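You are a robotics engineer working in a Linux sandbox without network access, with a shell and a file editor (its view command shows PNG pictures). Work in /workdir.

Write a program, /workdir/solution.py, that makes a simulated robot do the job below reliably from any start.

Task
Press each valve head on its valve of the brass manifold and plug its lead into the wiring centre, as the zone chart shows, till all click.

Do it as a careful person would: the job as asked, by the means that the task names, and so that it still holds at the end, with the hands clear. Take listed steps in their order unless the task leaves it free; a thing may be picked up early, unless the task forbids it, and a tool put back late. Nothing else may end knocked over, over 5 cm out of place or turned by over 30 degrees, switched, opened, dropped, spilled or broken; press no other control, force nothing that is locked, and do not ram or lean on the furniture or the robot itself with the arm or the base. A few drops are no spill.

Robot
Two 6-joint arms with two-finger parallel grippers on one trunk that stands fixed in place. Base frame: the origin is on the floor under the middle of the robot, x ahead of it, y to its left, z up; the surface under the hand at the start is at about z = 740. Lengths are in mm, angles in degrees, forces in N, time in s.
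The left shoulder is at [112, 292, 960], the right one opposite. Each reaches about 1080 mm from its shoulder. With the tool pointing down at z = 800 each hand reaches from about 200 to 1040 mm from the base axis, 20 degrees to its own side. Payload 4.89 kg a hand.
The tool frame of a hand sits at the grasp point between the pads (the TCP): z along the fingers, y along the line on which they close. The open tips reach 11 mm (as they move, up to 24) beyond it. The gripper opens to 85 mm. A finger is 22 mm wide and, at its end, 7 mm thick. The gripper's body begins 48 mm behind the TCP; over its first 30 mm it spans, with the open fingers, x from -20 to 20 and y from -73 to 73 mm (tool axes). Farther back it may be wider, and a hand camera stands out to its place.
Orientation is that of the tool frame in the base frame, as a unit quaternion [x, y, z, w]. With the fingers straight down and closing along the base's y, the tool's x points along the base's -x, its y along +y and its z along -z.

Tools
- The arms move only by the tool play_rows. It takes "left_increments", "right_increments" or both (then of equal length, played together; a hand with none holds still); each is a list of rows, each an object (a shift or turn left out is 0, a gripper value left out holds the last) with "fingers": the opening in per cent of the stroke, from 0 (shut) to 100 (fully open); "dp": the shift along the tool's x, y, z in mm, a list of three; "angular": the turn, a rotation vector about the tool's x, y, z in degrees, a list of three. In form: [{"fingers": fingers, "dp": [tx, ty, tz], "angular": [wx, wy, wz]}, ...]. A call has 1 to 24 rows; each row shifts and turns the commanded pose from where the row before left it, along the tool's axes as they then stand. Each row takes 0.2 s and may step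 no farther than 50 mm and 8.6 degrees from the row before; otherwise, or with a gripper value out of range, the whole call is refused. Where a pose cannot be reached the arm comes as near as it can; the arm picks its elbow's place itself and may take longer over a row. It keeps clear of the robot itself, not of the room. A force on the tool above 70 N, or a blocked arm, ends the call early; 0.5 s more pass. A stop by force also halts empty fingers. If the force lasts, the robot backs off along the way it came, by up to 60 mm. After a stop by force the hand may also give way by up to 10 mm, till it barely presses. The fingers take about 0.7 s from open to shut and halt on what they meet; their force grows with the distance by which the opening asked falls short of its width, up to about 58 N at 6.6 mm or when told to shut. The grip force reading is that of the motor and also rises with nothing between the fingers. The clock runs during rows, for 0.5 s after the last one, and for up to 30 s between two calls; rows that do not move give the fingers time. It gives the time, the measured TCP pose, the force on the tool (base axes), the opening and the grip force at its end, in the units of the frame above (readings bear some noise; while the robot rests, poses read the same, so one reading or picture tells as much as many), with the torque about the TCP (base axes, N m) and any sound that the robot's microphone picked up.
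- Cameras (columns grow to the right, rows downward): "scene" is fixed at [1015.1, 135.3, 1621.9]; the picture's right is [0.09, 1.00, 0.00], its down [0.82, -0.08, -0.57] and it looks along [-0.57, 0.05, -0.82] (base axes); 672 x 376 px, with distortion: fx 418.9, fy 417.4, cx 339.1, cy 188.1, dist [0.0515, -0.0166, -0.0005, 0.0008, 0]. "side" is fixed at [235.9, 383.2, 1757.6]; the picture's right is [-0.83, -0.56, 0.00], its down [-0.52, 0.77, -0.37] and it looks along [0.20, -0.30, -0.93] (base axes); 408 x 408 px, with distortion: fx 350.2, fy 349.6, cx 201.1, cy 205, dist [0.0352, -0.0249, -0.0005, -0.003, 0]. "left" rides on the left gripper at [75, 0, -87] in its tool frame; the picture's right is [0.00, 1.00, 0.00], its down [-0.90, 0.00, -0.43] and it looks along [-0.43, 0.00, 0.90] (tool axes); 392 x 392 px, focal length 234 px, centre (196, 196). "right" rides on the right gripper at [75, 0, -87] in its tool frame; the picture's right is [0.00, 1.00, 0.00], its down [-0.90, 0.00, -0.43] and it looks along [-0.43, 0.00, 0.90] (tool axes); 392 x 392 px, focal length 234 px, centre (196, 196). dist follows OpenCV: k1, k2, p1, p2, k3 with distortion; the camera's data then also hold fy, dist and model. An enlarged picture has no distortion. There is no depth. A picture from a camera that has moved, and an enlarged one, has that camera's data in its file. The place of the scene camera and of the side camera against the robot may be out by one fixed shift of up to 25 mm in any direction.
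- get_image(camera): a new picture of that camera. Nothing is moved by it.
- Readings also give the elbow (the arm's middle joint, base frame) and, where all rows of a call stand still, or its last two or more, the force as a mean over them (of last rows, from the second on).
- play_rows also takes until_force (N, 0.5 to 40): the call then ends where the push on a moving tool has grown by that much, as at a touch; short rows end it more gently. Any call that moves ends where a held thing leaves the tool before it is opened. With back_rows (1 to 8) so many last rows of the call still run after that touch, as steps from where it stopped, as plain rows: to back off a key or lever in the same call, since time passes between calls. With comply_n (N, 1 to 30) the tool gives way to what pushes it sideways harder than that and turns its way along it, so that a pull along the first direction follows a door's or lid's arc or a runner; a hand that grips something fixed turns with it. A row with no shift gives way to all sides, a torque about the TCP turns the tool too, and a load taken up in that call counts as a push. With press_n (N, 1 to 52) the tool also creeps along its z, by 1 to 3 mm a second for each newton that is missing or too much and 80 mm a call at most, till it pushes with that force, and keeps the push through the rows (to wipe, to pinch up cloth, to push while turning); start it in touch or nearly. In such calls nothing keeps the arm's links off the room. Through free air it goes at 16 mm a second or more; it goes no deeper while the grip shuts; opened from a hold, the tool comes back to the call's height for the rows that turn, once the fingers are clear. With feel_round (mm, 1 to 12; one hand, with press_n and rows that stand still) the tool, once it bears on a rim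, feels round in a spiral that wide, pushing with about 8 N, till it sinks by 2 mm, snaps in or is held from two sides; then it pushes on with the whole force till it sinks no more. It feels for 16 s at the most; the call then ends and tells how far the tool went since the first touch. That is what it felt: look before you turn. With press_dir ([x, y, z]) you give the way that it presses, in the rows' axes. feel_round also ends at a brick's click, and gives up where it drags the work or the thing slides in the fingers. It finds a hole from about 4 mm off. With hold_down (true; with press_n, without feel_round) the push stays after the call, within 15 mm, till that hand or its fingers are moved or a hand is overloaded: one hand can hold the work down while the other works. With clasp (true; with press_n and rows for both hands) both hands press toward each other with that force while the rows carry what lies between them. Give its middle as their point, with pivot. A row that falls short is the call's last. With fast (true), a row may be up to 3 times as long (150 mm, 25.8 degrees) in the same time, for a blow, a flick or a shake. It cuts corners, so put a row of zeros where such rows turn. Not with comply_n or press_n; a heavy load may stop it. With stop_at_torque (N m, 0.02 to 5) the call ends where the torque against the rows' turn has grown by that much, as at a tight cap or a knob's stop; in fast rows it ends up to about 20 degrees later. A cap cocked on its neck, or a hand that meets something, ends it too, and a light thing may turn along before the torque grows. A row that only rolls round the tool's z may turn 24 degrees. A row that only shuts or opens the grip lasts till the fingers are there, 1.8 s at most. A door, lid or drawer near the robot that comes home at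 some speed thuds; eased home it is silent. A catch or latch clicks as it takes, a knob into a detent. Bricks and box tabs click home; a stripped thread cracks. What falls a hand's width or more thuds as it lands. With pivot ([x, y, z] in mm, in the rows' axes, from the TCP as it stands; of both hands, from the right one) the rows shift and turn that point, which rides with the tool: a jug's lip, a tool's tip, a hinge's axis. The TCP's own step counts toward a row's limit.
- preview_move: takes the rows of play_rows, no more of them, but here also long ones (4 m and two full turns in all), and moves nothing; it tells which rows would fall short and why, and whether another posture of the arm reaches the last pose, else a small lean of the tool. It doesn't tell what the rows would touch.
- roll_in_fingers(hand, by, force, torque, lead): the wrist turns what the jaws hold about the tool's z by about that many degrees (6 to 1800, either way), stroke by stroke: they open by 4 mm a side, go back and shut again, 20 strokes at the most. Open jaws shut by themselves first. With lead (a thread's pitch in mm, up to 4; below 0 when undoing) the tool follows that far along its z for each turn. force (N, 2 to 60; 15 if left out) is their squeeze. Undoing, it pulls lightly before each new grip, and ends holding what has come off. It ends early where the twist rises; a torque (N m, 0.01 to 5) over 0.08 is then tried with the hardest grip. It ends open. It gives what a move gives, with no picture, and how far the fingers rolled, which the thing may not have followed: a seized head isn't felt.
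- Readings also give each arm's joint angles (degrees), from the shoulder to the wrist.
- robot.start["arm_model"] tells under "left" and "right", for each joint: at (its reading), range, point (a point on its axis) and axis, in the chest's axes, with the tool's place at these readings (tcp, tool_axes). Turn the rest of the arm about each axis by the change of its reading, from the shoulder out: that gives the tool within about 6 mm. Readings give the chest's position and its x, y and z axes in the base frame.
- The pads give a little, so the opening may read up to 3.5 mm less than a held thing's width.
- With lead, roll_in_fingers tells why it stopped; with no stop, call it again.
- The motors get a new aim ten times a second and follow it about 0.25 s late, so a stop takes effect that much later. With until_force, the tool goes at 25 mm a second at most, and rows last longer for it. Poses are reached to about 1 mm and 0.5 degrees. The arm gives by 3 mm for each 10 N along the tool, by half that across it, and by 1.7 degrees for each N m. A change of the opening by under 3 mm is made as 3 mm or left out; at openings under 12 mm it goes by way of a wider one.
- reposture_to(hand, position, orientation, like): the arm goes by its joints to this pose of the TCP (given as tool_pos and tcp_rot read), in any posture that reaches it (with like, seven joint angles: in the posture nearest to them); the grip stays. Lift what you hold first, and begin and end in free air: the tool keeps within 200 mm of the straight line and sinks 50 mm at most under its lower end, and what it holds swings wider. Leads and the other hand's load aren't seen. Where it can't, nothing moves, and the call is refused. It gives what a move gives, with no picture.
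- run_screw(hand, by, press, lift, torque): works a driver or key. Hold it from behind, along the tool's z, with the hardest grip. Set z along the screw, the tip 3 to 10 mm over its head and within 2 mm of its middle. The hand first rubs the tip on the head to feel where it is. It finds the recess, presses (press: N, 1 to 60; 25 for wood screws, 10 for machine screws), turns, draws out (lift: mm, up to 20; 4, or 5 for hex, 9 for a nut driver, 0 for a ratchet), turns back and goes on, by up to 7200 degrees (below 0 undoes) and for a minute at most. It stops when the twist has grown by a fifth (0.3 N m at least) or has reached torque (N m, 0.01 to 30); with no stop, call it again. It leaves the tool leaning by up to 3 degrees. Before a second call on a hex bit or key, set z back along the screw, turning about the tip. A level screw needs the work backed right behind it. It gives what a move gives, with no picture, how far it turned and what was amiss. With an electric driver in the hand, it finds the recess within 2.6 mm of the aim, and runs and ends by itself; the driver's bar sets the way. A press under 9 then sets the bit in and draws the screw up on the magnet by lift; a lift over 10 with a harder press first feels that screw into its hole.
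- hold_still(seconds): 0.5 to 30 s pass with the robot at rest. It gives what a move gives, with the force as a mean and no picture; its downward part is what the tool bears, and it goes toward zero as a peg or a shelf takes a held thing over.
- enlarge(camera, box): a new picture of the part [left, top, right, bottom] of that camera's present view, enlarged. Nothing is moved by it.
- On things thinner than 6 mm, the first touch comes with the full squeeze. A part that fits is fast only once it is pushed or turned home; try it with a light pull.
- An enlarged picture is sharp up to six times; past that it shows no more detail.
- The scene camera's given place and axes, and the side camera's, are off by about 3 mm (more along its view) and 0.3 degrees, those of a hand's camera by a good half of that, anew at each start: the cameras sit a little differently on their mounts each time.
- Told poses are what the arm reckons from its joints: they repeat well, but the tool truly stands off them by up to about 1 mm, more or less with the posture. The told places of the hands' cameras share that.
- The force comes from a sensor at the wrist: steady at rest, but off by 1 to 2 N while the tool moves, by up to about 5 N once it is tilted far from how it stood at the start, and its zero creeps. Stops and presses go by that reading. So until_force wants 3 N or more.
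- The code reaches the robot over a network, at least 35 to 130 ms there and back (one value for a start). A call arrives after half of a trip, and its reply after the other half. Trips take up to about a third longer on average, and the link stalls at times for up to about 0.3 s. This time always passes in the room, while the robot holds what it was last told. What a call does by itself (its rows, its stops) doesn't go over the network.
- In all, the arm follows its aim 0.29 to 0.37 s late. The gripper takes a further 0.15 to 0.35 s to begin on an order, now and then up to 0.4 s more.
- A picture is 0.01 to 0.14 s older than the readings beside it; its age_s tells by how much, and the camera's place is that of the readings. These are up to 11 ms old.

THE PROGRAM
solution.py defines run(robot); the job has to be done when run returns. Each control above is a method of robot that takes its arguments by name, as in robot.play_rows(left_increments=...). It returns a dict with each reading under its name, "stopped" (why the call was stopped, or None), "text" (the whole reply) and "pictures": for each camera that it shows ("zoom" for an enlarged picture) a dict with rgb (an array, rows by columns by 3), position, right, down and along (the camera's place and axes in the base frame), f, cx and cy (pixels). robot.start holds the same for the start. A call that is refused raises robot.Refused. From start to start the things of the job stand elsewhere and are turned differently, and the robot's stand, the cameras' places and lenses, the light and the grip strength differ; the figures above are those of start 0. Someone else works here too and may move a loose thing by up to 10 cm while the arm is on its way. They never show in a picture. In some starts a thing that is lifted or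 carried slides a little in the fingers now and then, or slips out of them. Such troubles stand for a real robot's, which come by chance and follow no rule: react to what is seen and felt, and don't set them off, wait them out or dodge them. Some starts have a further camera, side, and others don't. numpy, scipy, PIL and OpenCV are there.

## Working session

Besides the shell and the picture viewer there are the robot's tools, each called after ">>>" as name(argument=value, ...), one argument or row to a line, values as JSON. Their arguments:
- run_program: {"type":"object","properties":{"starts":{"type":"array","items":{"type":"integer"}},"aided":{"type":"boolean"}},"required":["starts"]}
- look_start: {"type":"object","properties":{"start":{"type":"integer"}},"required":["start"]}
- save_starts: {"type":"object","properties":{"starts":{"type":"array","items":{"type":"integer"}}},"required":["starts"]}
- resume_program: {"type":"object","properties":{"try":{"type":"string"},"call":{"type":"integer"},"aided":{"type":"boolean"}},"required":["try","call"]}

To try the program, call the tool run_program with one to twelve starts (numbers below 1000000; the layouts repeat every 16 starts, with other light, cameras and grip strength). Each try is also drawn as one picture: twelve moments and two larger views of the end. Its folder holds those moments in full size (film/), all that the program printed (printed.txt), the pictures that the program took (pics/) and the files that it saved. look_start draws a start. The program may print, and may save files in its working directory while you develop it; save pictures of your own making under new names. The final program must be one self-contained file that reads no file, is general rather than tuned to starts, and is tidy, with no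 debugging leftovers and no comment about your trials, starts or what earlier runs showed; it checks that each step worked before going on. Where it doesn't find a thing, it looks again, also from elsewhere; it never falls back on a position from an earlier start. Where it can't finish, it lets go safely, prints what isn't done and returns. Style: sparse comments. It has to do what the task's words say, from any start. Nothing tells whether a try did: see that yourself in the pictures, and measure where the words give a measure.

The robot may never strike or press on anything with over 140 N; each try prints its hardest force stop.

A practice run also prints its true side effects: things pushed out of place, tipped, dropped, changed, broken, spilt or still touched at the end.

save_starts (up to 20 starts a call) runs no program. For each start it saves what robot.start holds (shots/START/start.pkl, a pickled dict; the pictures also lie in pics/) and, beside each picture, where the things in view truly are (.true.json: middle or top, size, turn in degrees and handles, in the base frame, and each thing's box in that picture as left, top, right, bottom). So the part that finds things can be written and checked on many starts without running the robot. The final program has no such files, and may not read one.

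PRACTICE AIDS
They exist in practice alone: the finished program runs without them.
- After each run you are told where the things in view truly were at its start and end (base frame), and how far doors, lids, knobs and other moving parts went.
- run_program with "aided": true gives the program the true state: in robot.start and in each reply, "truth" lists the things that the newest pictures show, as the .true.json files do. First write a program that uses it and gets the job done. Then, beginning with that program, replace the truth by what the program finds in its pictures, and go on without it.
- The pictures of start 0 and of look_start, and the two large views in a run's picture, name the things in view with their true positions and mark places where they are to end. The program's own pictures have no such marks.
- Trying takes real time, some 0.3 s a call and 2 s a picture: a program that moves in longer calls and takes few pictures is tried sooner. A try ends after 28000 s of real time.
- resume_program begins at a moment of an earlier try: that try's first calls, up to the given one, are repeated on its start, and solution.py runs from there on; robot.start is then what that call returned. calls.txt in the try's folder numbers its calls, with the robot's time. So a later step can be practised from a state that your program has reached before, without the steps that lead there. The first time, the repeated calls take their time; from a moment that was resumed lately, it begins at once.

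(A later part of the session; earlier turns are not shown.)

>>> run_program(
  starts=[129,131,132,133,134,135,136,137,138,139,140,141],
  aided=false,
)

```text
start 129: the program ran to its end; ended at 1588 s after 831 calls; force stops 0; side effects: none; picture: runs/037_start129/film.png
truly, at the start (base frame, mm): green valve lead middle [612.0, 32.0, 753.0]; green valve head middle [674.0, -91.0, 761.0], turned -166.0 degrees; green zone plug middle [513.0, 106.0, 748.0], turned 180.0 degrees; red valve lead middle [511.0, -119.0, 744.0]; red valve head middle [446.0, 53.0, 761.0], turned 176.0 degrees; red zone plug middle [545.0, -64.0, 748.0], turned -11.0 degrees; blue valve lead middle [477.0, -260.0, 744.0]; blue valve head middle [425.0, -75.0, 761.0], turned -85.0 degrees; blue zone plug middle [499.0, -114.0, 748.0], turned -6.0 degrees; yellow valve lead middle [628.0, 304.0, 743.0]; yellow valve head middle [572.0, 138.0, 766.0], turned 170.0 degrees; yellow zone plug middle [624.0, 138.0, 748.0], turned 170.0 degrees; zone chart middle [926.0, -59.0, 876.0], turned -91.0 degrees
truly, at the end (base frame, mm): green valve lead middle [642.0, -12.0, 794.0]; green valve head middle [725.0, 243.0, 856.0], turned -34.0 degrees; green zone plug middle [686.0, -225.0, 784.0], turned -90.0 degrees; red valve lead middle [641.0, -40.0, 783.0]; red valve head middle [725.0, 181.0, 856.0], turned -76.0 degrees; red zone plug middle [686.0, -125.0, 784.0], turned -90.0 degrees; blue valve lead middle [593.0, -85.0, 769.0]; blue valve head middle [725.0, 119.0, 856.0], turned -58.0 degrees; blue zone plug middle [685.0, -275.0, 784.0], turned 139.0 degrees; yellow valve lead middle [594.0, -40.0, 771.0]; yellow valve head middle [725.0,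 57.0, 856.0], turned -91.0 degrees; yellow zone plug middle [685.0, -175.0, 784.0], turned -91.0 degrees
Trying again: the red head slipped
Trying again: the green head slipped
Trying again: something is in the way of the green plug
All heads and plugs have clicked home.

start 131: the program ran to its end; ended at 1557 s after 749 calls; force stops 0; side effects: none; picture: runs/037_start131/film.png
truly, at the start (base frame, mm): green valve lead middle [451.0, 16.0, 760.0]; green valve head middle [494.0, -131.0, 766.0], turned 124.0 degrees; green zone plug middle [458.0, 84.0, 748.0], turned 180.0 degrees; red valve lead middle [569.0, -172.0, 747.0]; red valve head middle [604.0, -62.0, 761.0], turned -169.0 degrees; red zone plug middle [559.0, -79.0, 748.0], turned -8.0 degrees; blue valve lead middle [425.0, -213.0, 744.0]; blue valve head middle [346.0, -60.0, 761.0], turned -29.0 degrees; blue zone plug middle [440.0, -88.0, 748.0], turned -1.0 degrees; yellow valve lead middle [509.0, 227.0, 749.0]; yellow valve head middle [390.0, 66.0, 761.0], turned -166.0 degrees; yellow zone plug middle [566.0, 88.0, 748.0], turned 172.0 degrees
truly, at the end (base frame, mm): green valve lead middle [583.0, -15.0, 814.0]; green valve head middle [675.0, 243.0, 856.0], turned -57.0 degrees; green zone plug middle [636.0, -225.0, 784.0], turned -90.0 degrees; red valve lead middle [579.0, -8.0, 812.0]; red valve head middle [675.0, 181.0, 856.0], turned -77.0 degrees; red zone plug middle [636.0, -125.0, 784.0], turned -90.0 degrees; blue valve lead middle [564.0, -105.0, 797.0]; blue valve head middle [675.0, 119.0, 856.0], turned -61.0 degrees; blue zone plug middle [636.0, -275.0, 784.0], turned -91.0 degrees; yellow valve lead middle [556.0, -93.0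, 809.0]; yellow valve head middle [675.0, 57.0, 856.0], turned -92.0 degrees; yellow zone plug middle [636.0, -175.0, 784.0], turned -90.0 degrees
Trying again: the yellow plug is held back
All heads and plugs have clicked home.

start 132: the program ran to its end; ended at 1314 s after 678 calls; force stops 0; side effects: none; picture: runs/037_start132/film.png
truly, at the start (base frame, mm): green valve lead middle [495.0, 274.0, 743.0]; green valve head middle [380.0, 142.0, 766.0], turned 147.0 degrees; green zone plug middle [428.0, 122.0, 748.0], turned 147.0 degrees; red valve lead middle [449.0, -174.0, 744.0]; red valve head middle [573.0, -92.0, 761.0], turned 92.0 degrees; red zone plug middle [510.0, -134.0, 748.0], turned 0.0 degrees; blue valve lead middle [307.0, -97.0, 727.0]; blue valve head middle [422.0, -74.0, 761.0], turned -103.0 degrees; blue zone plug middle [389.0, -142.0, 748.0], turned -17.0 degrees; yellow valve lead middle [559.0, 130.0, 770.0]; yellow valve head middle [496.0, -21.0, 762.0], turned 4.0 degrees; yellow zone plug middle [505.0, 64.0, 748.0], turned -177.0 degrees; zone chart middle [809.0, -104.0, 876.0], turned -98.0 degrees
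truly, at the end (base frame, mm): green valve lead middle [527.0, -49.0, 791.0]; green valve head middle [625.0, 193.0, 856.0], turned -60.0 degrees; green zone plug middle [586.0, -275.0, 784.0], turned -90.0 degrees; red valve lead middle [485.0, -49.0, 776.0]; red valve head middle [625.0, 131.0, 856.0], turned -76.0 degrees; red zone plug middle [586.0, -175.0, 784.0], turned -90.0 degrees; blue valve lead middle [481.0, -133.0, 772.0]; blue valve head middle [625.0, 69.0, 856.0], turned -63.0 degrees; blue zone plug middle [586.0, -325.0, 784.0], turned -90.0 degrees; yellow valve lead middle [495.0, -104.0, 772.0]; yellow valve head middle [625.0, 7.0, 856.0], turned -88.0 degrees; yellow zone plug middle [585.0, -225.0, 784.0], turned -90.0 degrees
All heads and plugs have clicked home.

start 133: the program ran to its end; ended at 3061 s after 1450 calls; force stops 0; side effects: none; picture: runs/037_start133/film.png
truly, at the start (base frame, mm): green valve lead middle [395.0, 187.0, 748.0]; green valve head middle [418.0, 14.0, 761.0], turned -163.0 degrees; green zone plug middle [429.0, 94.0, 748.0], turned -176.0 degrees; red valve lead middle [435.0, -158.0, 745.0]; red valve head middle [503.0, -51.0, 761.0], turned 96.0 degrees; red zone plug middle [523.0, -128.0, 748.0], turned 20.0 degrees; blue valve lead middle [361.0, -231.0, 744.0]; blue valve head middle [328.0, -55.0, 761.0], turned -119.0 degrees; blue zone plug middle [425.0, -72.0, 748.0], turned -19.0 degrees; yellow valve lead middle [441.0, 221.0, 745.0]; yellow valve head middle [316.0, 67.0, 761.0], turned 75.0 degrees; yellow zone plug middle [519.0, 56.0, 748.0], turned 160.0 degrees; zone chart middle [835.0, -35.0, 876.0], turned -84.0 degrees
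truly, at the end (base frame, mm): green valve lead middle [528.0, -19.0, 783.0]; green valve head middle [625.0, 243.0, 856.0], turned -58.0 degrees; green zone plug middle [585.0, -225.0, 785.0], turned 90.0 degrees; red valve lead middle [515.0, -43.0, 776.0]; red valve head middle [625.0, 181.0, 856.0], turned -79.0 degrees; red zone plug middle [585.0, -125.0, 784.0], turned -90.0 degrees; blue valve lead middle [523.0, -103.0, 789.0]; blue valve head middle [625.0, 119.0, 856.0], turned -59.0 degrees; blue zone plug middle [585.0, -274.0, 784.0], turned 128.0 degrees; yellow valve lead middle [483.0, -26.0, 761.0]; yellow valve head middle [625.0, 57.0, 856.0], turned -88.0 degrees; yellow zone plug middle [585.0, -175.0, 783.0], turned -90.0 degrees
Trying again: the blue plug is held back
Trying again: the blue plug is held back
Trying again: something is in the way of the blue plug
Trying again: something is in the way of the blue plug
Trying again: the green plug is held back
Trying again: the green plug is held back
Trying again: the green plug is held back
All heads and plugs have clicked home.

start 134: the program ran to its end; ended at 1570 s after 787 calls; force stops 0; side effects: none; picture: runs/037_start134/film.png
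truly, at the start (base frame, mm): green valve lead middle [394.0, 168.0, 746.0]; green valve head middle [344.0, 11.0, 761.0], turned -13.0 degrees; green zone plug middle [421.0, 63.0, 748.0], turned 173.0 degrees; red valve lead middle [474.0, -195.0, 744.0]; red valve head middle [424.0, -24.0, 761.0], turned -179.0 degrees; red zone plug middle [500.0, -128.0, 748.0], turned -7.0 degrees; blue valve lead middle [381.0, -274.0, 744.0]; blue valve head middle [364.0, -90.0, 761.0], turned -87.0 degrees; blue zone plug middle [418.0, -128.0, 748.0], turned -14.0 degrees; yellow valve lead middle [498.0, 185.0, 745.0]; yellow valve head middle [494.0, 1.0, 762.0], turned 9.0 degrees; yellow zone plug middle [493.0, 90.0, 748.0], turned -177.0 degrees; zone chart middle [866.0, -30.0, 876.0], turned -91.0 degrees
truly, at the end (base frame, mm): green valve lead middle [511.0, -58.0, 781.0]; green valve head middle [625.0, 193.0, 856.0], turned -54.0 degrees; green zone plug middle [586.0, -275.0, 784.0], turned 90.0 degrees; red valve lead middle [514.0, -87.0, 780.0]; red valve head middle [625.0, 131.0, 856.0], turned -75.0 degrees; red zone plug middle [585.0, -175.0, 784.0], turned -90.0 degrees; blue valve lead middle [493.0, -159.0, 771.0]; blue valve head middle [625.0, 69.0, 856.0], turned -57.0 degrees; blue zone plug middle [585.0, -325.0, 784.0], turned -90.0 degrees; yellow valve lead middle [525.0, -75.0, 794.0]; yellow valve head middle [625.0, 7.0, 856.0], turned -87.0 degrees; yellow zone plug middle [586.0, -225.0, 784.0], turned 45.0 degrees
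Trying again: the blue plug is held back
All heads and plugs have clicked home.

start 135: the program ran to its end; ended at 1668 s after 852 calls; force stops 0; side effects: none; picture: runs/037_start135/film.png
truly, at the start (base frame, mm): green valve lead middle [456.0, 159.0, 746.0]; green valve head middle [314.0, 43.0, 761.0], turned -2.0 degrees; green zone plug middle [406.0, 27.0, 748.0], turned -180.0 degrees; red valve lead middle [500.0, -334.0, 744.0]; red valve head middle [534.0, -145.0, 761.0], turned -108.0 degrees; red zone plug middle [550.0, -206.0, 748.0], turned -7.0 degrees; blue valve lead middle [305.0, -233.0, 722.0]; blue valve head middle [424.0, -104.0, 761.0], turned 153.0 degrees; blue zone plug middle [408.0, -195.0, 748.0], turned -5.0 degrees; yellow valve lead middle [406.0, 180.0, 743.0]; yellow valve head middle [472.0, 18.0, 766.0], turned -149.0 degrees; yellow zone plug middle [512.0, 52.0, 748.0], turned -149.0 degrees; zone chart middle [855.0, -61.0, 876.0], turned -102.0 degrees
truly, at the end (base frame, mm): green valve lead middle [511.0, -37.0, 779.0]; green valve head middle [625.0, 193.0, 856.0], turned -58.0 degrees; green zone plug middle [586.0, -275.0, 784.0], turned 90.0 degrees; red valve lead middle [465.0, -16.0, 767.0]; red valve head middle [625.0, 131.0, 856.0], turned -75.0 degrees; red zone plug middle [585.0, -175.0, 783.0], turned -90.0 degrees; blue valve lead middle [478.0, -116.0, 782.0]; blue valve head middle [625.0, 69.0, 856.0], turned -58.0 degrees; blue zone plug middle [585.0, -325.0, 784.0], turned -90.0 degrees; yellow valve lead middle [487.0, -77.0, 772.0]; yellow valve head middle [625.0, 7.0, 856.0], turned -88.0 degrees; yellow zone plug middle [586.0, -225.0, 784.0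], turned -91.0 degrees
Trying again: the green plug slipped
Trying again: the green plug is held back
All heads and plugs have clicked home.

start 136: the program ran to its end; ended at 2950 s after 1387 calls; force stops 0; side effects: none; picture: runs/037_start136/film.png
truly, at the start (base frame, mm): green valve lead middle [442.0, 55.0, 747.0]; green valve head middle [562.0, -112.0, 761.0], turned -137.0 degrees; green zone plug middle [408.0, 134.0, 748.0], turned 180.0 degrees; red valve lead middle [475.0, -96.0, 744.0]; red valve head middle [564.0, 6.0, 761.0], turned 100.0 degrees; red zone plug middle [510.0, -34.0, 748.0], turned 0.0 degrees; blue valve lead middle [295.0, -54.0, 709.0]; blue valve head middle [390.0, 44.0, 761.0], turned -77.0 degrees; blue zone plug middle [402.0, -126.0, 748.0], turned -25.0 degrees; yellow valve lead middle [483.0, 333.0, 745.0]; yellow valve head middle [320.0, 227.0, 762.0], turned 29.0 degrees; yellow zone plug middle [508.0, 147.0, 748.0], turned 174.0 degrees; zone chart middle [844.0, 117.0, 876.0], turned -79.0 degrees
truly, at the end (base frame, mm): green valve lead middle [577.0, 18.0, 839.0]; green valve head middle [625.0, 293.0, 856.0], turned -59.0 degrees; green zone plug middle [585.0, -175.0, 785.0], turned -47.0 degrees; red valve lead middle [520.0, 8.0, 777.0]; red valve head middle [625.0, 231.0, 856.0], turned -75.0 degrees; red zone plug middle [585.0, -75.0, 784.0], turned -89.0 degrees; blue valve lead middle [498.0, -15.0, 779.0]; blue valve head middle [625.0, 169.0, 856.0], turned -61.0 degrees; blue zone plug middle [585.0, -225.0, 784.0], turned -90.0 degrees; yellow valve lead middle [551.0, -50.0, 791.0]; yellow valve head middle [625.0, 107.0, 856.0], turned -92.0 degrees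; yellow zone plug middle [586.0, -125.0, 784.0], turned 79.0 degrees
Trying again: something is in the way of the yellow plug
Trying again: the fingers did not close cleanly on the yellow plug
Trying again: the yellow plug is held back
Trying again: the yellow plug slipped
Trying again: the green plug is held back
Trying again: a lead lies between the green plug and its socket
Trying again: a lead lies between the green plug and its socket
All heads and plugs have clicked home.

start 137: the program ran to its end; ended at 1507 s after 763 calls; force stops 0; side effects: none; picture: runs/037_start137/film.png
truly, at the start (base frame, mm): green valve lead middle [388.0, 351.0, 744.0]; green valve head middle [317.0, 198.0, 761.0], turned -4.0 degrees; green zone plug middle [396.0, 218.0, 748.0], turned 179.0 degrees; red valve lead middle [354.0, -37.0, 742.0]; red valve head middle [395.0, 50.0, 761.0], turned 99.0 degrees; red zone plug middle [510.0, -34.0, 748.0], turned 0.0 degrees; blue valve lead middle [334.0, -122.0, 740.0]; blue valve head middle [456.0, 14.0, 761.0], turned 165.0 degrees; blue zone plug middle [408.0, -34.0, 748.0], turned 0.0 degrees; yellow valve lead middle [491.0, 294.0, 743.0]; yellow valve head middle [447.0, 134.0, 766.0], turned 159.0 degrees; yellow zone plug middle [499.0, 124.0, 748.0], turned 159.0 degrees; zone chart middle [808.0, -36.0, 876.0], turned -94.0 degrees
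truly, at the end (base frame, mm): green valve lead middle [506.0, 51.0, 780.0]; green valve head middle [625.0, 293.0, 856.0], turned -55.0 degrees; green zone plug middle [586.0, -175.0, 784.0], turned -90.0 degrees; red valve lead middle [497.0, 16.0, 778.0]; red valve head middle [625.0, 231.0, 856.0], turned -75.0 degrees; red zone plug middle [585.0, -75.0, 783.0], turned -89.0 degrees; blue valve lead middle [490.0, -39.0, 774.0]; blue valve head middle [625.0, 169.0, 856.0], turned -62.0 degrees; blue zone plug middle [586.0, -225.0, 784.0], turned -90.0 degrees; yellow valve lead middle [488.0, -34.0, 772.0]; yellow valve head middle [625.0, 107.0, 856.0], turned -89.0 degrees; yellow zone plug middle [585.0, -125.0, 784.0], turned -89.0 degrees
Trying again: something is in the way of the blue plug
Trying again: the blue plug is held back
All heads and plugs have clicked home.

start 138: the program ran to its end; ended at 1562 s after 717 calls; force stops 0; side effects: none; picture: runs/037_start138/film.png
truly, at the start (base frame, mm): green valve lead middle [266.0, 173.0, 744.0]; green valve head middle [339.0, 26.0, 761.0], turned 12.0 degrees; green zone plug middle [327.0, 126.0, 748.0], turned 169.0 degrees; red valve lead middle [383.0, -245.0, 744.0]; red valve head middle [472.0, -129.0, 761.0], turned 171.0 degrees; red zone plug middle [410.0, -84.0, 748.0], turned 0.0 degrees; blue valve lead middle [358.0, -125.0, 751.0]; blue valve head middle [237.0, -66.0, 761.0], turned 59.0 degrees; blue zone plug middle [317.0, -111.0, 748.0], turned -2.0 degrees; yellow valve lead middle [331.0, 212.0, 747.0]; yellow valve head middle [248.0, 56.0, 762.0], turned 173.0 degrees; yellow zone plug middle [394.0, 162.0, 748.0], turned -162.0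 degrees; zone chart middle [691.0, 0.0, 876.0], turned -91.0 degrees
truly, at the end (base frame, mm): green valve lead middle [406.0, 8.0, 780.0]; green valve head middle [525.0, 243.0, 856.0], turned -54.0 degrees; green zone plug middle [486.0, -225.0, 784.0], turned -90.0 degrees; red valve lead middle [376.0, 20.0, 766.0]; red valve head middle [525.0, 181.0, 856.0], turned -78.0 degrees; red zone plug middle [486.0, -125.0, 784.0], turned -90.0 degrees; blue valve lead middle [394.0, -106.0, 782.0]; blue valve head middle [525.0, 119.0, 856.0], turned -59.0 degrees; blue zone plug middle [486.0, -275.0, 784.0], turned -90.0 degrees; yellow valve lead middle [401.0, -66.0, 779.0]; yellow valve head middle [525.0, 57.0, 856.0], turned -87.0 degrees; yellow zone plug middle [485.0, -175.0, 784.0], turned -91.0 degrees
All heads and plugs have clicked home.

start 139: the program ran to its end; ended at 1379 s after 701 calls; force stops 0; side effects: none; picture: runs/037_start139/film.png
truly, at the start (base frame, mm): green valve lead middle [455.0, 118.0, 745.0]; green valve head middle [373.0, 2.0, 761.0], turned 109.0 degrees; green zone plug middle [414.0, 79.0, 748.0], turned -169.0 degrees; red valve lead middle [484.0, -303.0, 746.0]; red valve head middle [573.0, -150.0, 761.0], turned 167.0 degrees; red zone plug middle [510.0, -184.0, 748.0], turned 0.0 degrees; blue valve lead middle [417.0, -237.0, 745.0]; blue valve head middle [407.0, -83.0, 762.0], turned -50.0 degrees; blue zone plug middle [357.0, -100.0, 748.0], turned -1.0 degrees; yellow valve lead middle [562.0, 83.0, 757.0]; yellow valve head middle [490.0, -6.0, 761.0], turned -94.0 degrees; yellow zone plug middle [502.0, 60.0, 748.0], turned 170.0 degrees; zone chart middle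 [854.0, 25.0, 876.0], turned -104.0 degrees
truly, at the end (base frame, mm): green valve lead middle [512.0, -117.0, 783.0]; green valve head middle [625.0, 143.0, 856.0], turned -58.0 degrees; green zone plug middle [586.0, -325.0, 785.0], turned -90.0 degrees; red valve lead middle [485.0, -102.0, 772.0]; red valve head middle [625.0, 81.0, 856.0], turned -82.0 degrees; red zone plug middle [586.0, -225.0, 784.0], turned -90.0 degrees; blue valve lead middle [539.0, -190.0, 783.0]; blue valve head middle [625.0, 19.0, 856.0], turned -59.0 degrees; blue zone plug middle [586.0, -375.0, 784.0], turned -90.0 degrees; yellow valve lead middle [477.0, -181.0, 768.0]; yellow valve head middle [625.0, -43.0, 856.0], turned -85.0 degrees; yellow zone plug middle [586.0, -275.0, 784.0], turned -90.0 degrees
All heads and plugs have clicked home.

start 140: the program ran to its end; ended at 1340 s after 677 calls; force stops 0; side effects: none; picture: runs/037_start140/film.png
truly, at the start (base frame, mm): green valve lead middle [304.0, 111.0, 711.0]; green valve head middle [331.0, 20.0, 762.0], turned -147.0 degrees; green zone plug middle [413.0, 44.0, 748.0], turned -175.0 degrees; red valve lead middle [456.0, -243.0, 744.0]; red valve head middle [523.0, -122.0, 761.0], turned 122.0 degrees; red zone plug middle [477.0, -154.0, 748.0], turned 13.0 degrees; blue valve lead middle [363.0, -246.0, 744.0]; blue valve head middle [355.0, -72.0, 761.0], turned 135.0 degrees; blue zone plug middle [403.0, -134.0, 748.0], turned -7.0 degrees; yellow valve lead middle [571.0, 83.0, 762.0]; yellow valve head middle [502.0, 31.0, 761.0], turned -90.0 degrees; yellow zone plug middle [499.0, 105.0, 748.0], turned 170.0 degrees; zone chart middle [849.0, 22.0, 876.0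], turned -90.0 degrees
truly, at the end (base frame, mm): green valve lead middle [516.0, -53.0, 789.0]; green valve head middle [625.0, 193.0, 856.0], turned -55.0 degrees; green zone plug middle [586.0, -275.0, 784.0], turned -90.0 degrees; red valve lead middle [484.0, -58.0, 765.0]; red valve head middle [625.0, 131.0, 856.0], turned -74.0 degrees; red zone plug middle [586.0, -175.0, 784.0], turned -90.0 degrees; blue valve lead middle [483.0, -128.0, 770.0]; blue valve head middle [625.0, 69.0, 856.0], turned -58.0 degrees; blue zone plug middle [586.0, -325.0, 784.0], turned -90.0 degrees; yellow valve lead middle [510.0, -82.0, 774.0]; yellow valve head middle [625.0, 7.0, 856.0], turned -86.0 degrees; yellow zone plug middle [586.0, -225.0, 784.0], turned -90.0 degrees
All heads and plugs have clicked home.

start 141: the program ran to its end; ended at 1316 s after 663 calls; force stops 0; side effects: none; picture: runs/037_start141/film.png
truly, at the start (base frame, mm): green valve lead middle [348.0, 390.0, 743.0]; green valve head middle [363.0, 215.0, 766.0], turned -167.0 degrees; green zone plug middle [411.0, 236.0, 748.0], turned -167.0 degrees; red valve lead middle [550.0, 46.0, 765.0]; red valve head middle [563.0, -65.0, 762.0], turned 52.0 degrees; red zone plug middle [510.0, -34.0, 748.0], turned 0.0 degrees; blue valve lead middle [297.0, -110.0, 710.0]; blue valve head middle [407.0, 9.0, 761.0], turned -30.0 degrees; blue zone plug middle [421.0, -96.0, 748.0], turned -33.0 degrees; yellow valve lead middle [526.0, 243.0, 748.0]; yellow valve head middle [509.0, 64.0, 761.0], turned -158.0 degrees; yellow zone plug middle [469.0, 124.0, 748.0], turned -164.0 degrees; zone chart middle [801.0, -33.0, 876.0], turned -88.0 degrees
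truly, at the end (base frame, mm): green valve lead middle [512.0, 53.0, 785.0]; green valve head middle [625.0, 293.0, 856.0], turned -59.0 degrees; green zone plug middle [586.0, -175.0, 784.0], turned -90.0 degrees; red valve lead middle [543.0, 73.0, 785.0]; red valve head middle [625.0, 231.0, 856.0], turned -76.0 degrees; red zone plug middle [586.0, -75.0, 784.0], turned -90.0 degrees; blue valve lead middle [484.0, -37.0, 773.0]; blue valve head middle [625.0, 169.0, 856.0], turned -59.0 degrees; blue zone plug middle [586.0, -225.0, 784.0], turned -90.0 degrees; yellow valve lead middle [503.0, 29.0, 778.0]; yellow valve head middle [625.0, 107.0, 856.0], turned -91.0 degrees; yellow zone plug middle [586.0, -125.0, 784.0], turned -90.0 degrees
All heads and plugs have clicked home.
```

```bash
cd /workdir && ls runs/037_start129 && head -c 1500 runs/037_start129/calls.txt; echo; for d in runs/037_start*; do echo "$d: $(grep -ci thud $d/calls.txt) thud; $(grep -ci 'click\|snap' $d/calls.txt) click; slips $(grep -c slipped $d/printed.txt)"; done
```

```text
calls.txt
film
film.png
pics
printed.txt
solution.py
1 2.5 s play_rows
2 3.9 s play_rows
3 4.8 s play_rows
4 4.9 s get_image
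5 6.5 s play_rows
6 7.4 s play_rows
7 7.5 s get_image
8 10.9 s play_rows
9 14.5 s play_rows
10 15.3 s play_rows
11 15.4 s get_image
12 17.1 s play_rows
13 17.9 s play_rows
14 18.0 s get_image
15 20.0 s play_rows
16 20.9 s play_rows
17 21.0 s get_image
18 24.4 s play_rows
19 28.5 s play_rows
20 30.2 s play_rows
21 31.0 s play_rows
22 31.1 s get_image
23 37.1 s play_rows
24 37.9 s play_rows
25 41.1 s play_rows
26 42.0 s play_rows
27 42.9 s play_rows
28 43.0 s get_image
29 46.2 s play_rows
30 47.1 s play_rows
31 47.2 s get_image
32 50.4 s play_rows
33 51.3 s play_rows
34 51.4 s get_image
35 53.2 s play_rows
36 54.1 s play_rows
37 54.2 s get_image
38 55.6 s play_rows
39 56.5 s play_rows
40 56.5 s get_image
41 59.8 s play_rows
42 60.7 s play_rows
43 60.7 s get_image
44 64.2 s play_rows
45 65.1 s play_rows
46 65.2 s enlarge
47 66.5 s play_rows
48 67.3 s play_rows
49 67.4 s enlarge
50 71.3 s play_rows
51 74.7 s play_rows
52 75.6 s play_rows
53 75.7 s get_image
54 78.9 s play_rows
55 79.8 s play_rows
56 79.9 s get_image
57 81.7 s play_rows
58 82.6 s play_rows
59 82.7 s get_image
60 84.1 s play_rows
61 85.0 s play_rows
62 85.1 s get_image
63 88.3 s play_rows
64 89.2 s play_rows
65 89.3 s get_image
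66 93.1 s play_rows
67 94.0 s play_rows
68 94.1 s enlarge
69 96.2 s play_rows
70 97.0 s play_rows
71 97.1 s enlarge
72 99.2 s play_rows
73 100.0 s play_rows
74 100.1 s enlarge
75 102.2 s play_rows
76 103.1 s play_rows
77
runs/037_start129: 0 thud; 0 click; slips 2
runs/037_start131: 0 thud; 0 click; slips 0
runs/037_start132: 0 thud; 0 click; slips 0
runs/037_start133: 0 thud; 0 click; slips 0
runs/037_start134: 0 thud; 0 click; slips 0
runs/037_start135: 0 thud; 0 click; slips 1
runs/037_start136: 0 thud; 0 click; slips 1
runs/037_start137: 0 thud; 0 click; slips 0
runs/037_start138: 0 thud; 0 click; slips 0
runs/037_start139: 0 thud; 0 click; slips 0
runs/037_start140: 0 thud; 0 click; slips 0
runs/037_start141: 0 thud; 0 click; slips 0
```

View /workdir/runs/037_start136/film.png

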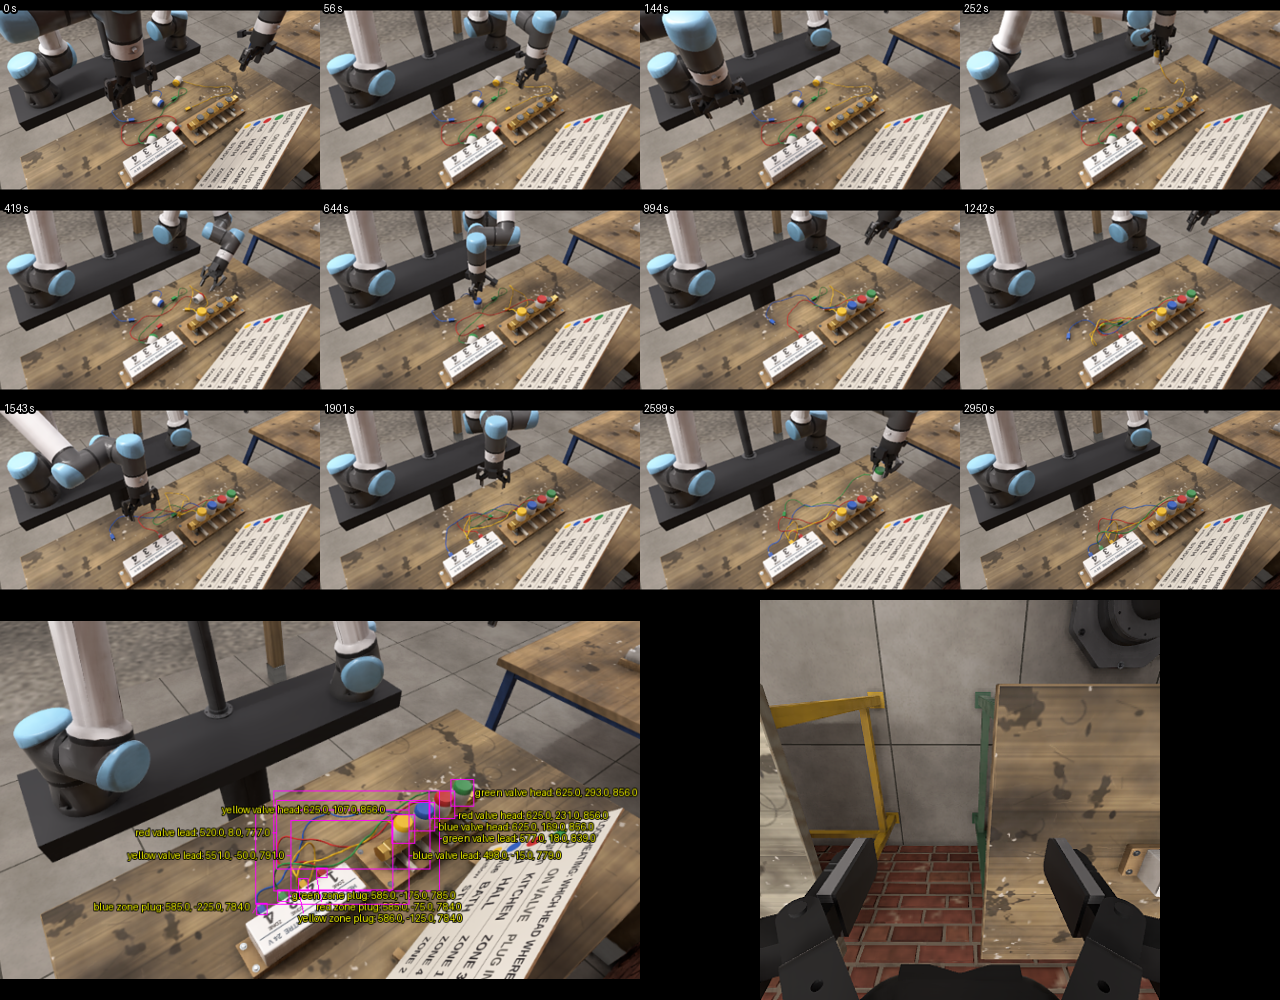

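View /workdir/runs/037_start133/film.png

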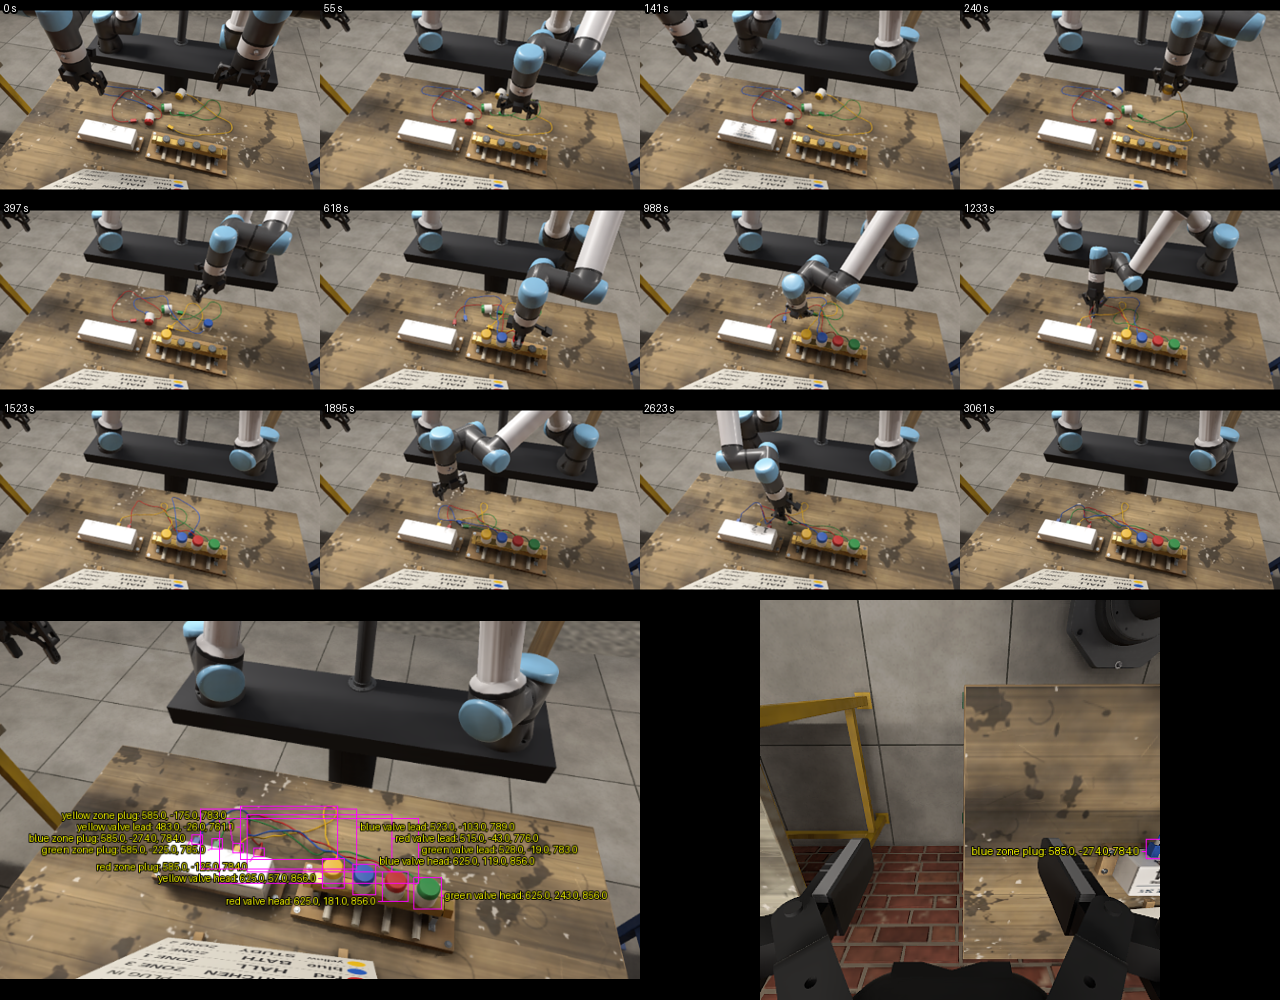

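```bash
cd /workdir && cmp solution.py runs/037_start141/solution.py && echo "identical to the file that ran"; grep -n "^import\|^from" solution.py; echo "--- file access / trial talk:"; grep -n -i "open(\|pickle\|truth\|imwrite\|\.save(\|np\.load\|debug\|todo\|start [0-9]\|earlier run\|trial" solution.py; echo "--- prints:"; grep -n "print(" solution.py; echo "--- comments: $(grep -c '#' solution.py)"; grep -n '#' solution.py | head -60; echo; cat runs/037_start*/printed.txt | sort | uniq -c | sort -rn; echo "tries with a retry: $(grep -l 'Trying again' runs/037_start*/printed.txt | wc -l)"; sed -n 1,25p solution.py
```

```text
identical to the file that ran
6:import itertools
7:from collections import Counter, namedtuple
8:from functools import partial
10:import cv2
11:import numpy as np
12:from scipy.optimize import least_squares
13:from scipy.sparse.csgraph import dijkstra
14:from scipy.spatial import cKDTree
15:from scipy.spatial.transform import Rotation
--- file access / trial talk:
--- prints:
2013:                print('Looking again:', setback)
2032:            print('Trying again:', setback)
2052:        print('Giving up:', setback)
2057:            print(f'The {arm.side} arm could not be parked.')
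2058:    print(f'Not done: {left_to_do}.' if left_to_do else 'All heads and plugs have clicked home.')
--- comments: 19
53:# ---------------------------------------------------------------- geometry
148:# ---------------------------------------------------------------- arms
277:            # Rows add to the robot's own aim, which is not reported, so the copy here is drawn toward the reading.
462:# ---------------------------------------------------------------- pictures
533:            # Gloss makes yellow nearly as pale as the wood, but leaves it much stronger in green over blue.
602:# ---------------------------------------------------------------- shapes
806:# ---------------------------------------------------------------- manifold, wiring centre and chart
1089:# ---------------------------------------------------------------- heads, plugs and leads
1275:# ---------------------------------------------------------------- planning
1279:# The mast, both shoulders and the parked arm's upper link, as x, y toward the parked arm, radius and top.
1323:        # Where there is no room beside it, a plug is taken by its ends, above the pin and the sleeve.
1533:            # The hand that stands a head up leans in over its cap, and has most room for that along the bench.
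1604:# ---------------------------------------------------------------- handling
1694:        # Seen end on, a head shows fewer edges, which flatters their contrast.
1724:                # The force reading drifts as the tool tilts, so only a level carry can be guarded closely.
1761:        # A head is lifted till its lead hangs clear below it, and a plug passes over the other leads.
1771:            # A plug that clicks without a leap forward has a lead caught between it and the box.
1855:        # What is done, what is in place but not to be trusted, what has to come off first, and what was found loose.
1997:        # A loose head can sit just as low as a fast one, so an unexplained pop has them all pressed again.

     12 All heads and plugs have clicked home.
      5 Trying again: the green plug is held back
      4 Trying again: the blue plug is held back
      3 Trying again: something is in the way of the blue plug
      2 Trying again: the yellow plug is held back
      2 Trying again: a lead lies between the green plug and its socket
      1 Trying again: the yellow plug slipped
      1 Trying again: the red head slipped
      1 Trying again: the green plug slipped
      1 Trying again: the green head slipped
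      1 Trying again: the fingers did not close cleanly on the yellow plug
      1 Trying again: something is in the way of the yellow plug
      1 Trying again: something is in the way of the green plug
tries with a retry: 7
"""Presses the valve heads onto the manifold and plugs their leads into the wiring centre, as the chart shows.

The hand cameras find the fixtures and read the chart. Then, round by round, the bench is surveyed and one head or plug
is grasped, brought into a handy pose if need be, and pushed till it clicks. At the end all of it is inspected.
"""
import itertools
from collections import Counter, namedtuple
from functools import partial

import cv2
import numpy as np
from scipy.optimize import least_squares
from scipy.sparse.csgraph import dijkstra
from scipy.spatial import cKDTree
from scipy.spatial.transform import Rotation

X, Y, Z = np.eye(3)
TABLE = 740.0
COLOURS = ('green', 'red', 'blue', 'yellow')
PARTS = tuple(itertools.product(('head', 'plug'), COLOURS))
MOST_ROUNDS = 24

HEAD_RADIUS, HEAD_LENGTH, CAP_RADIUS, CAP_LENGTH, STUB_LEVEL = 21.3, 52.0, 18.1, 14.0, -18.0
PLUG_WIDTH, PLUG_LENGTH, PIN_LENGTH, LEAD_WIDTH, LEAD_LENGTH = 16.0, 28.0, 10.0, 4.4, 530.0
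VALVE_RADIUS, VALVE_PITCH, VALVE_TOP, VALVE_SEAT = 15.0, 62.0, TABLE + 97, TABLE + 90
```

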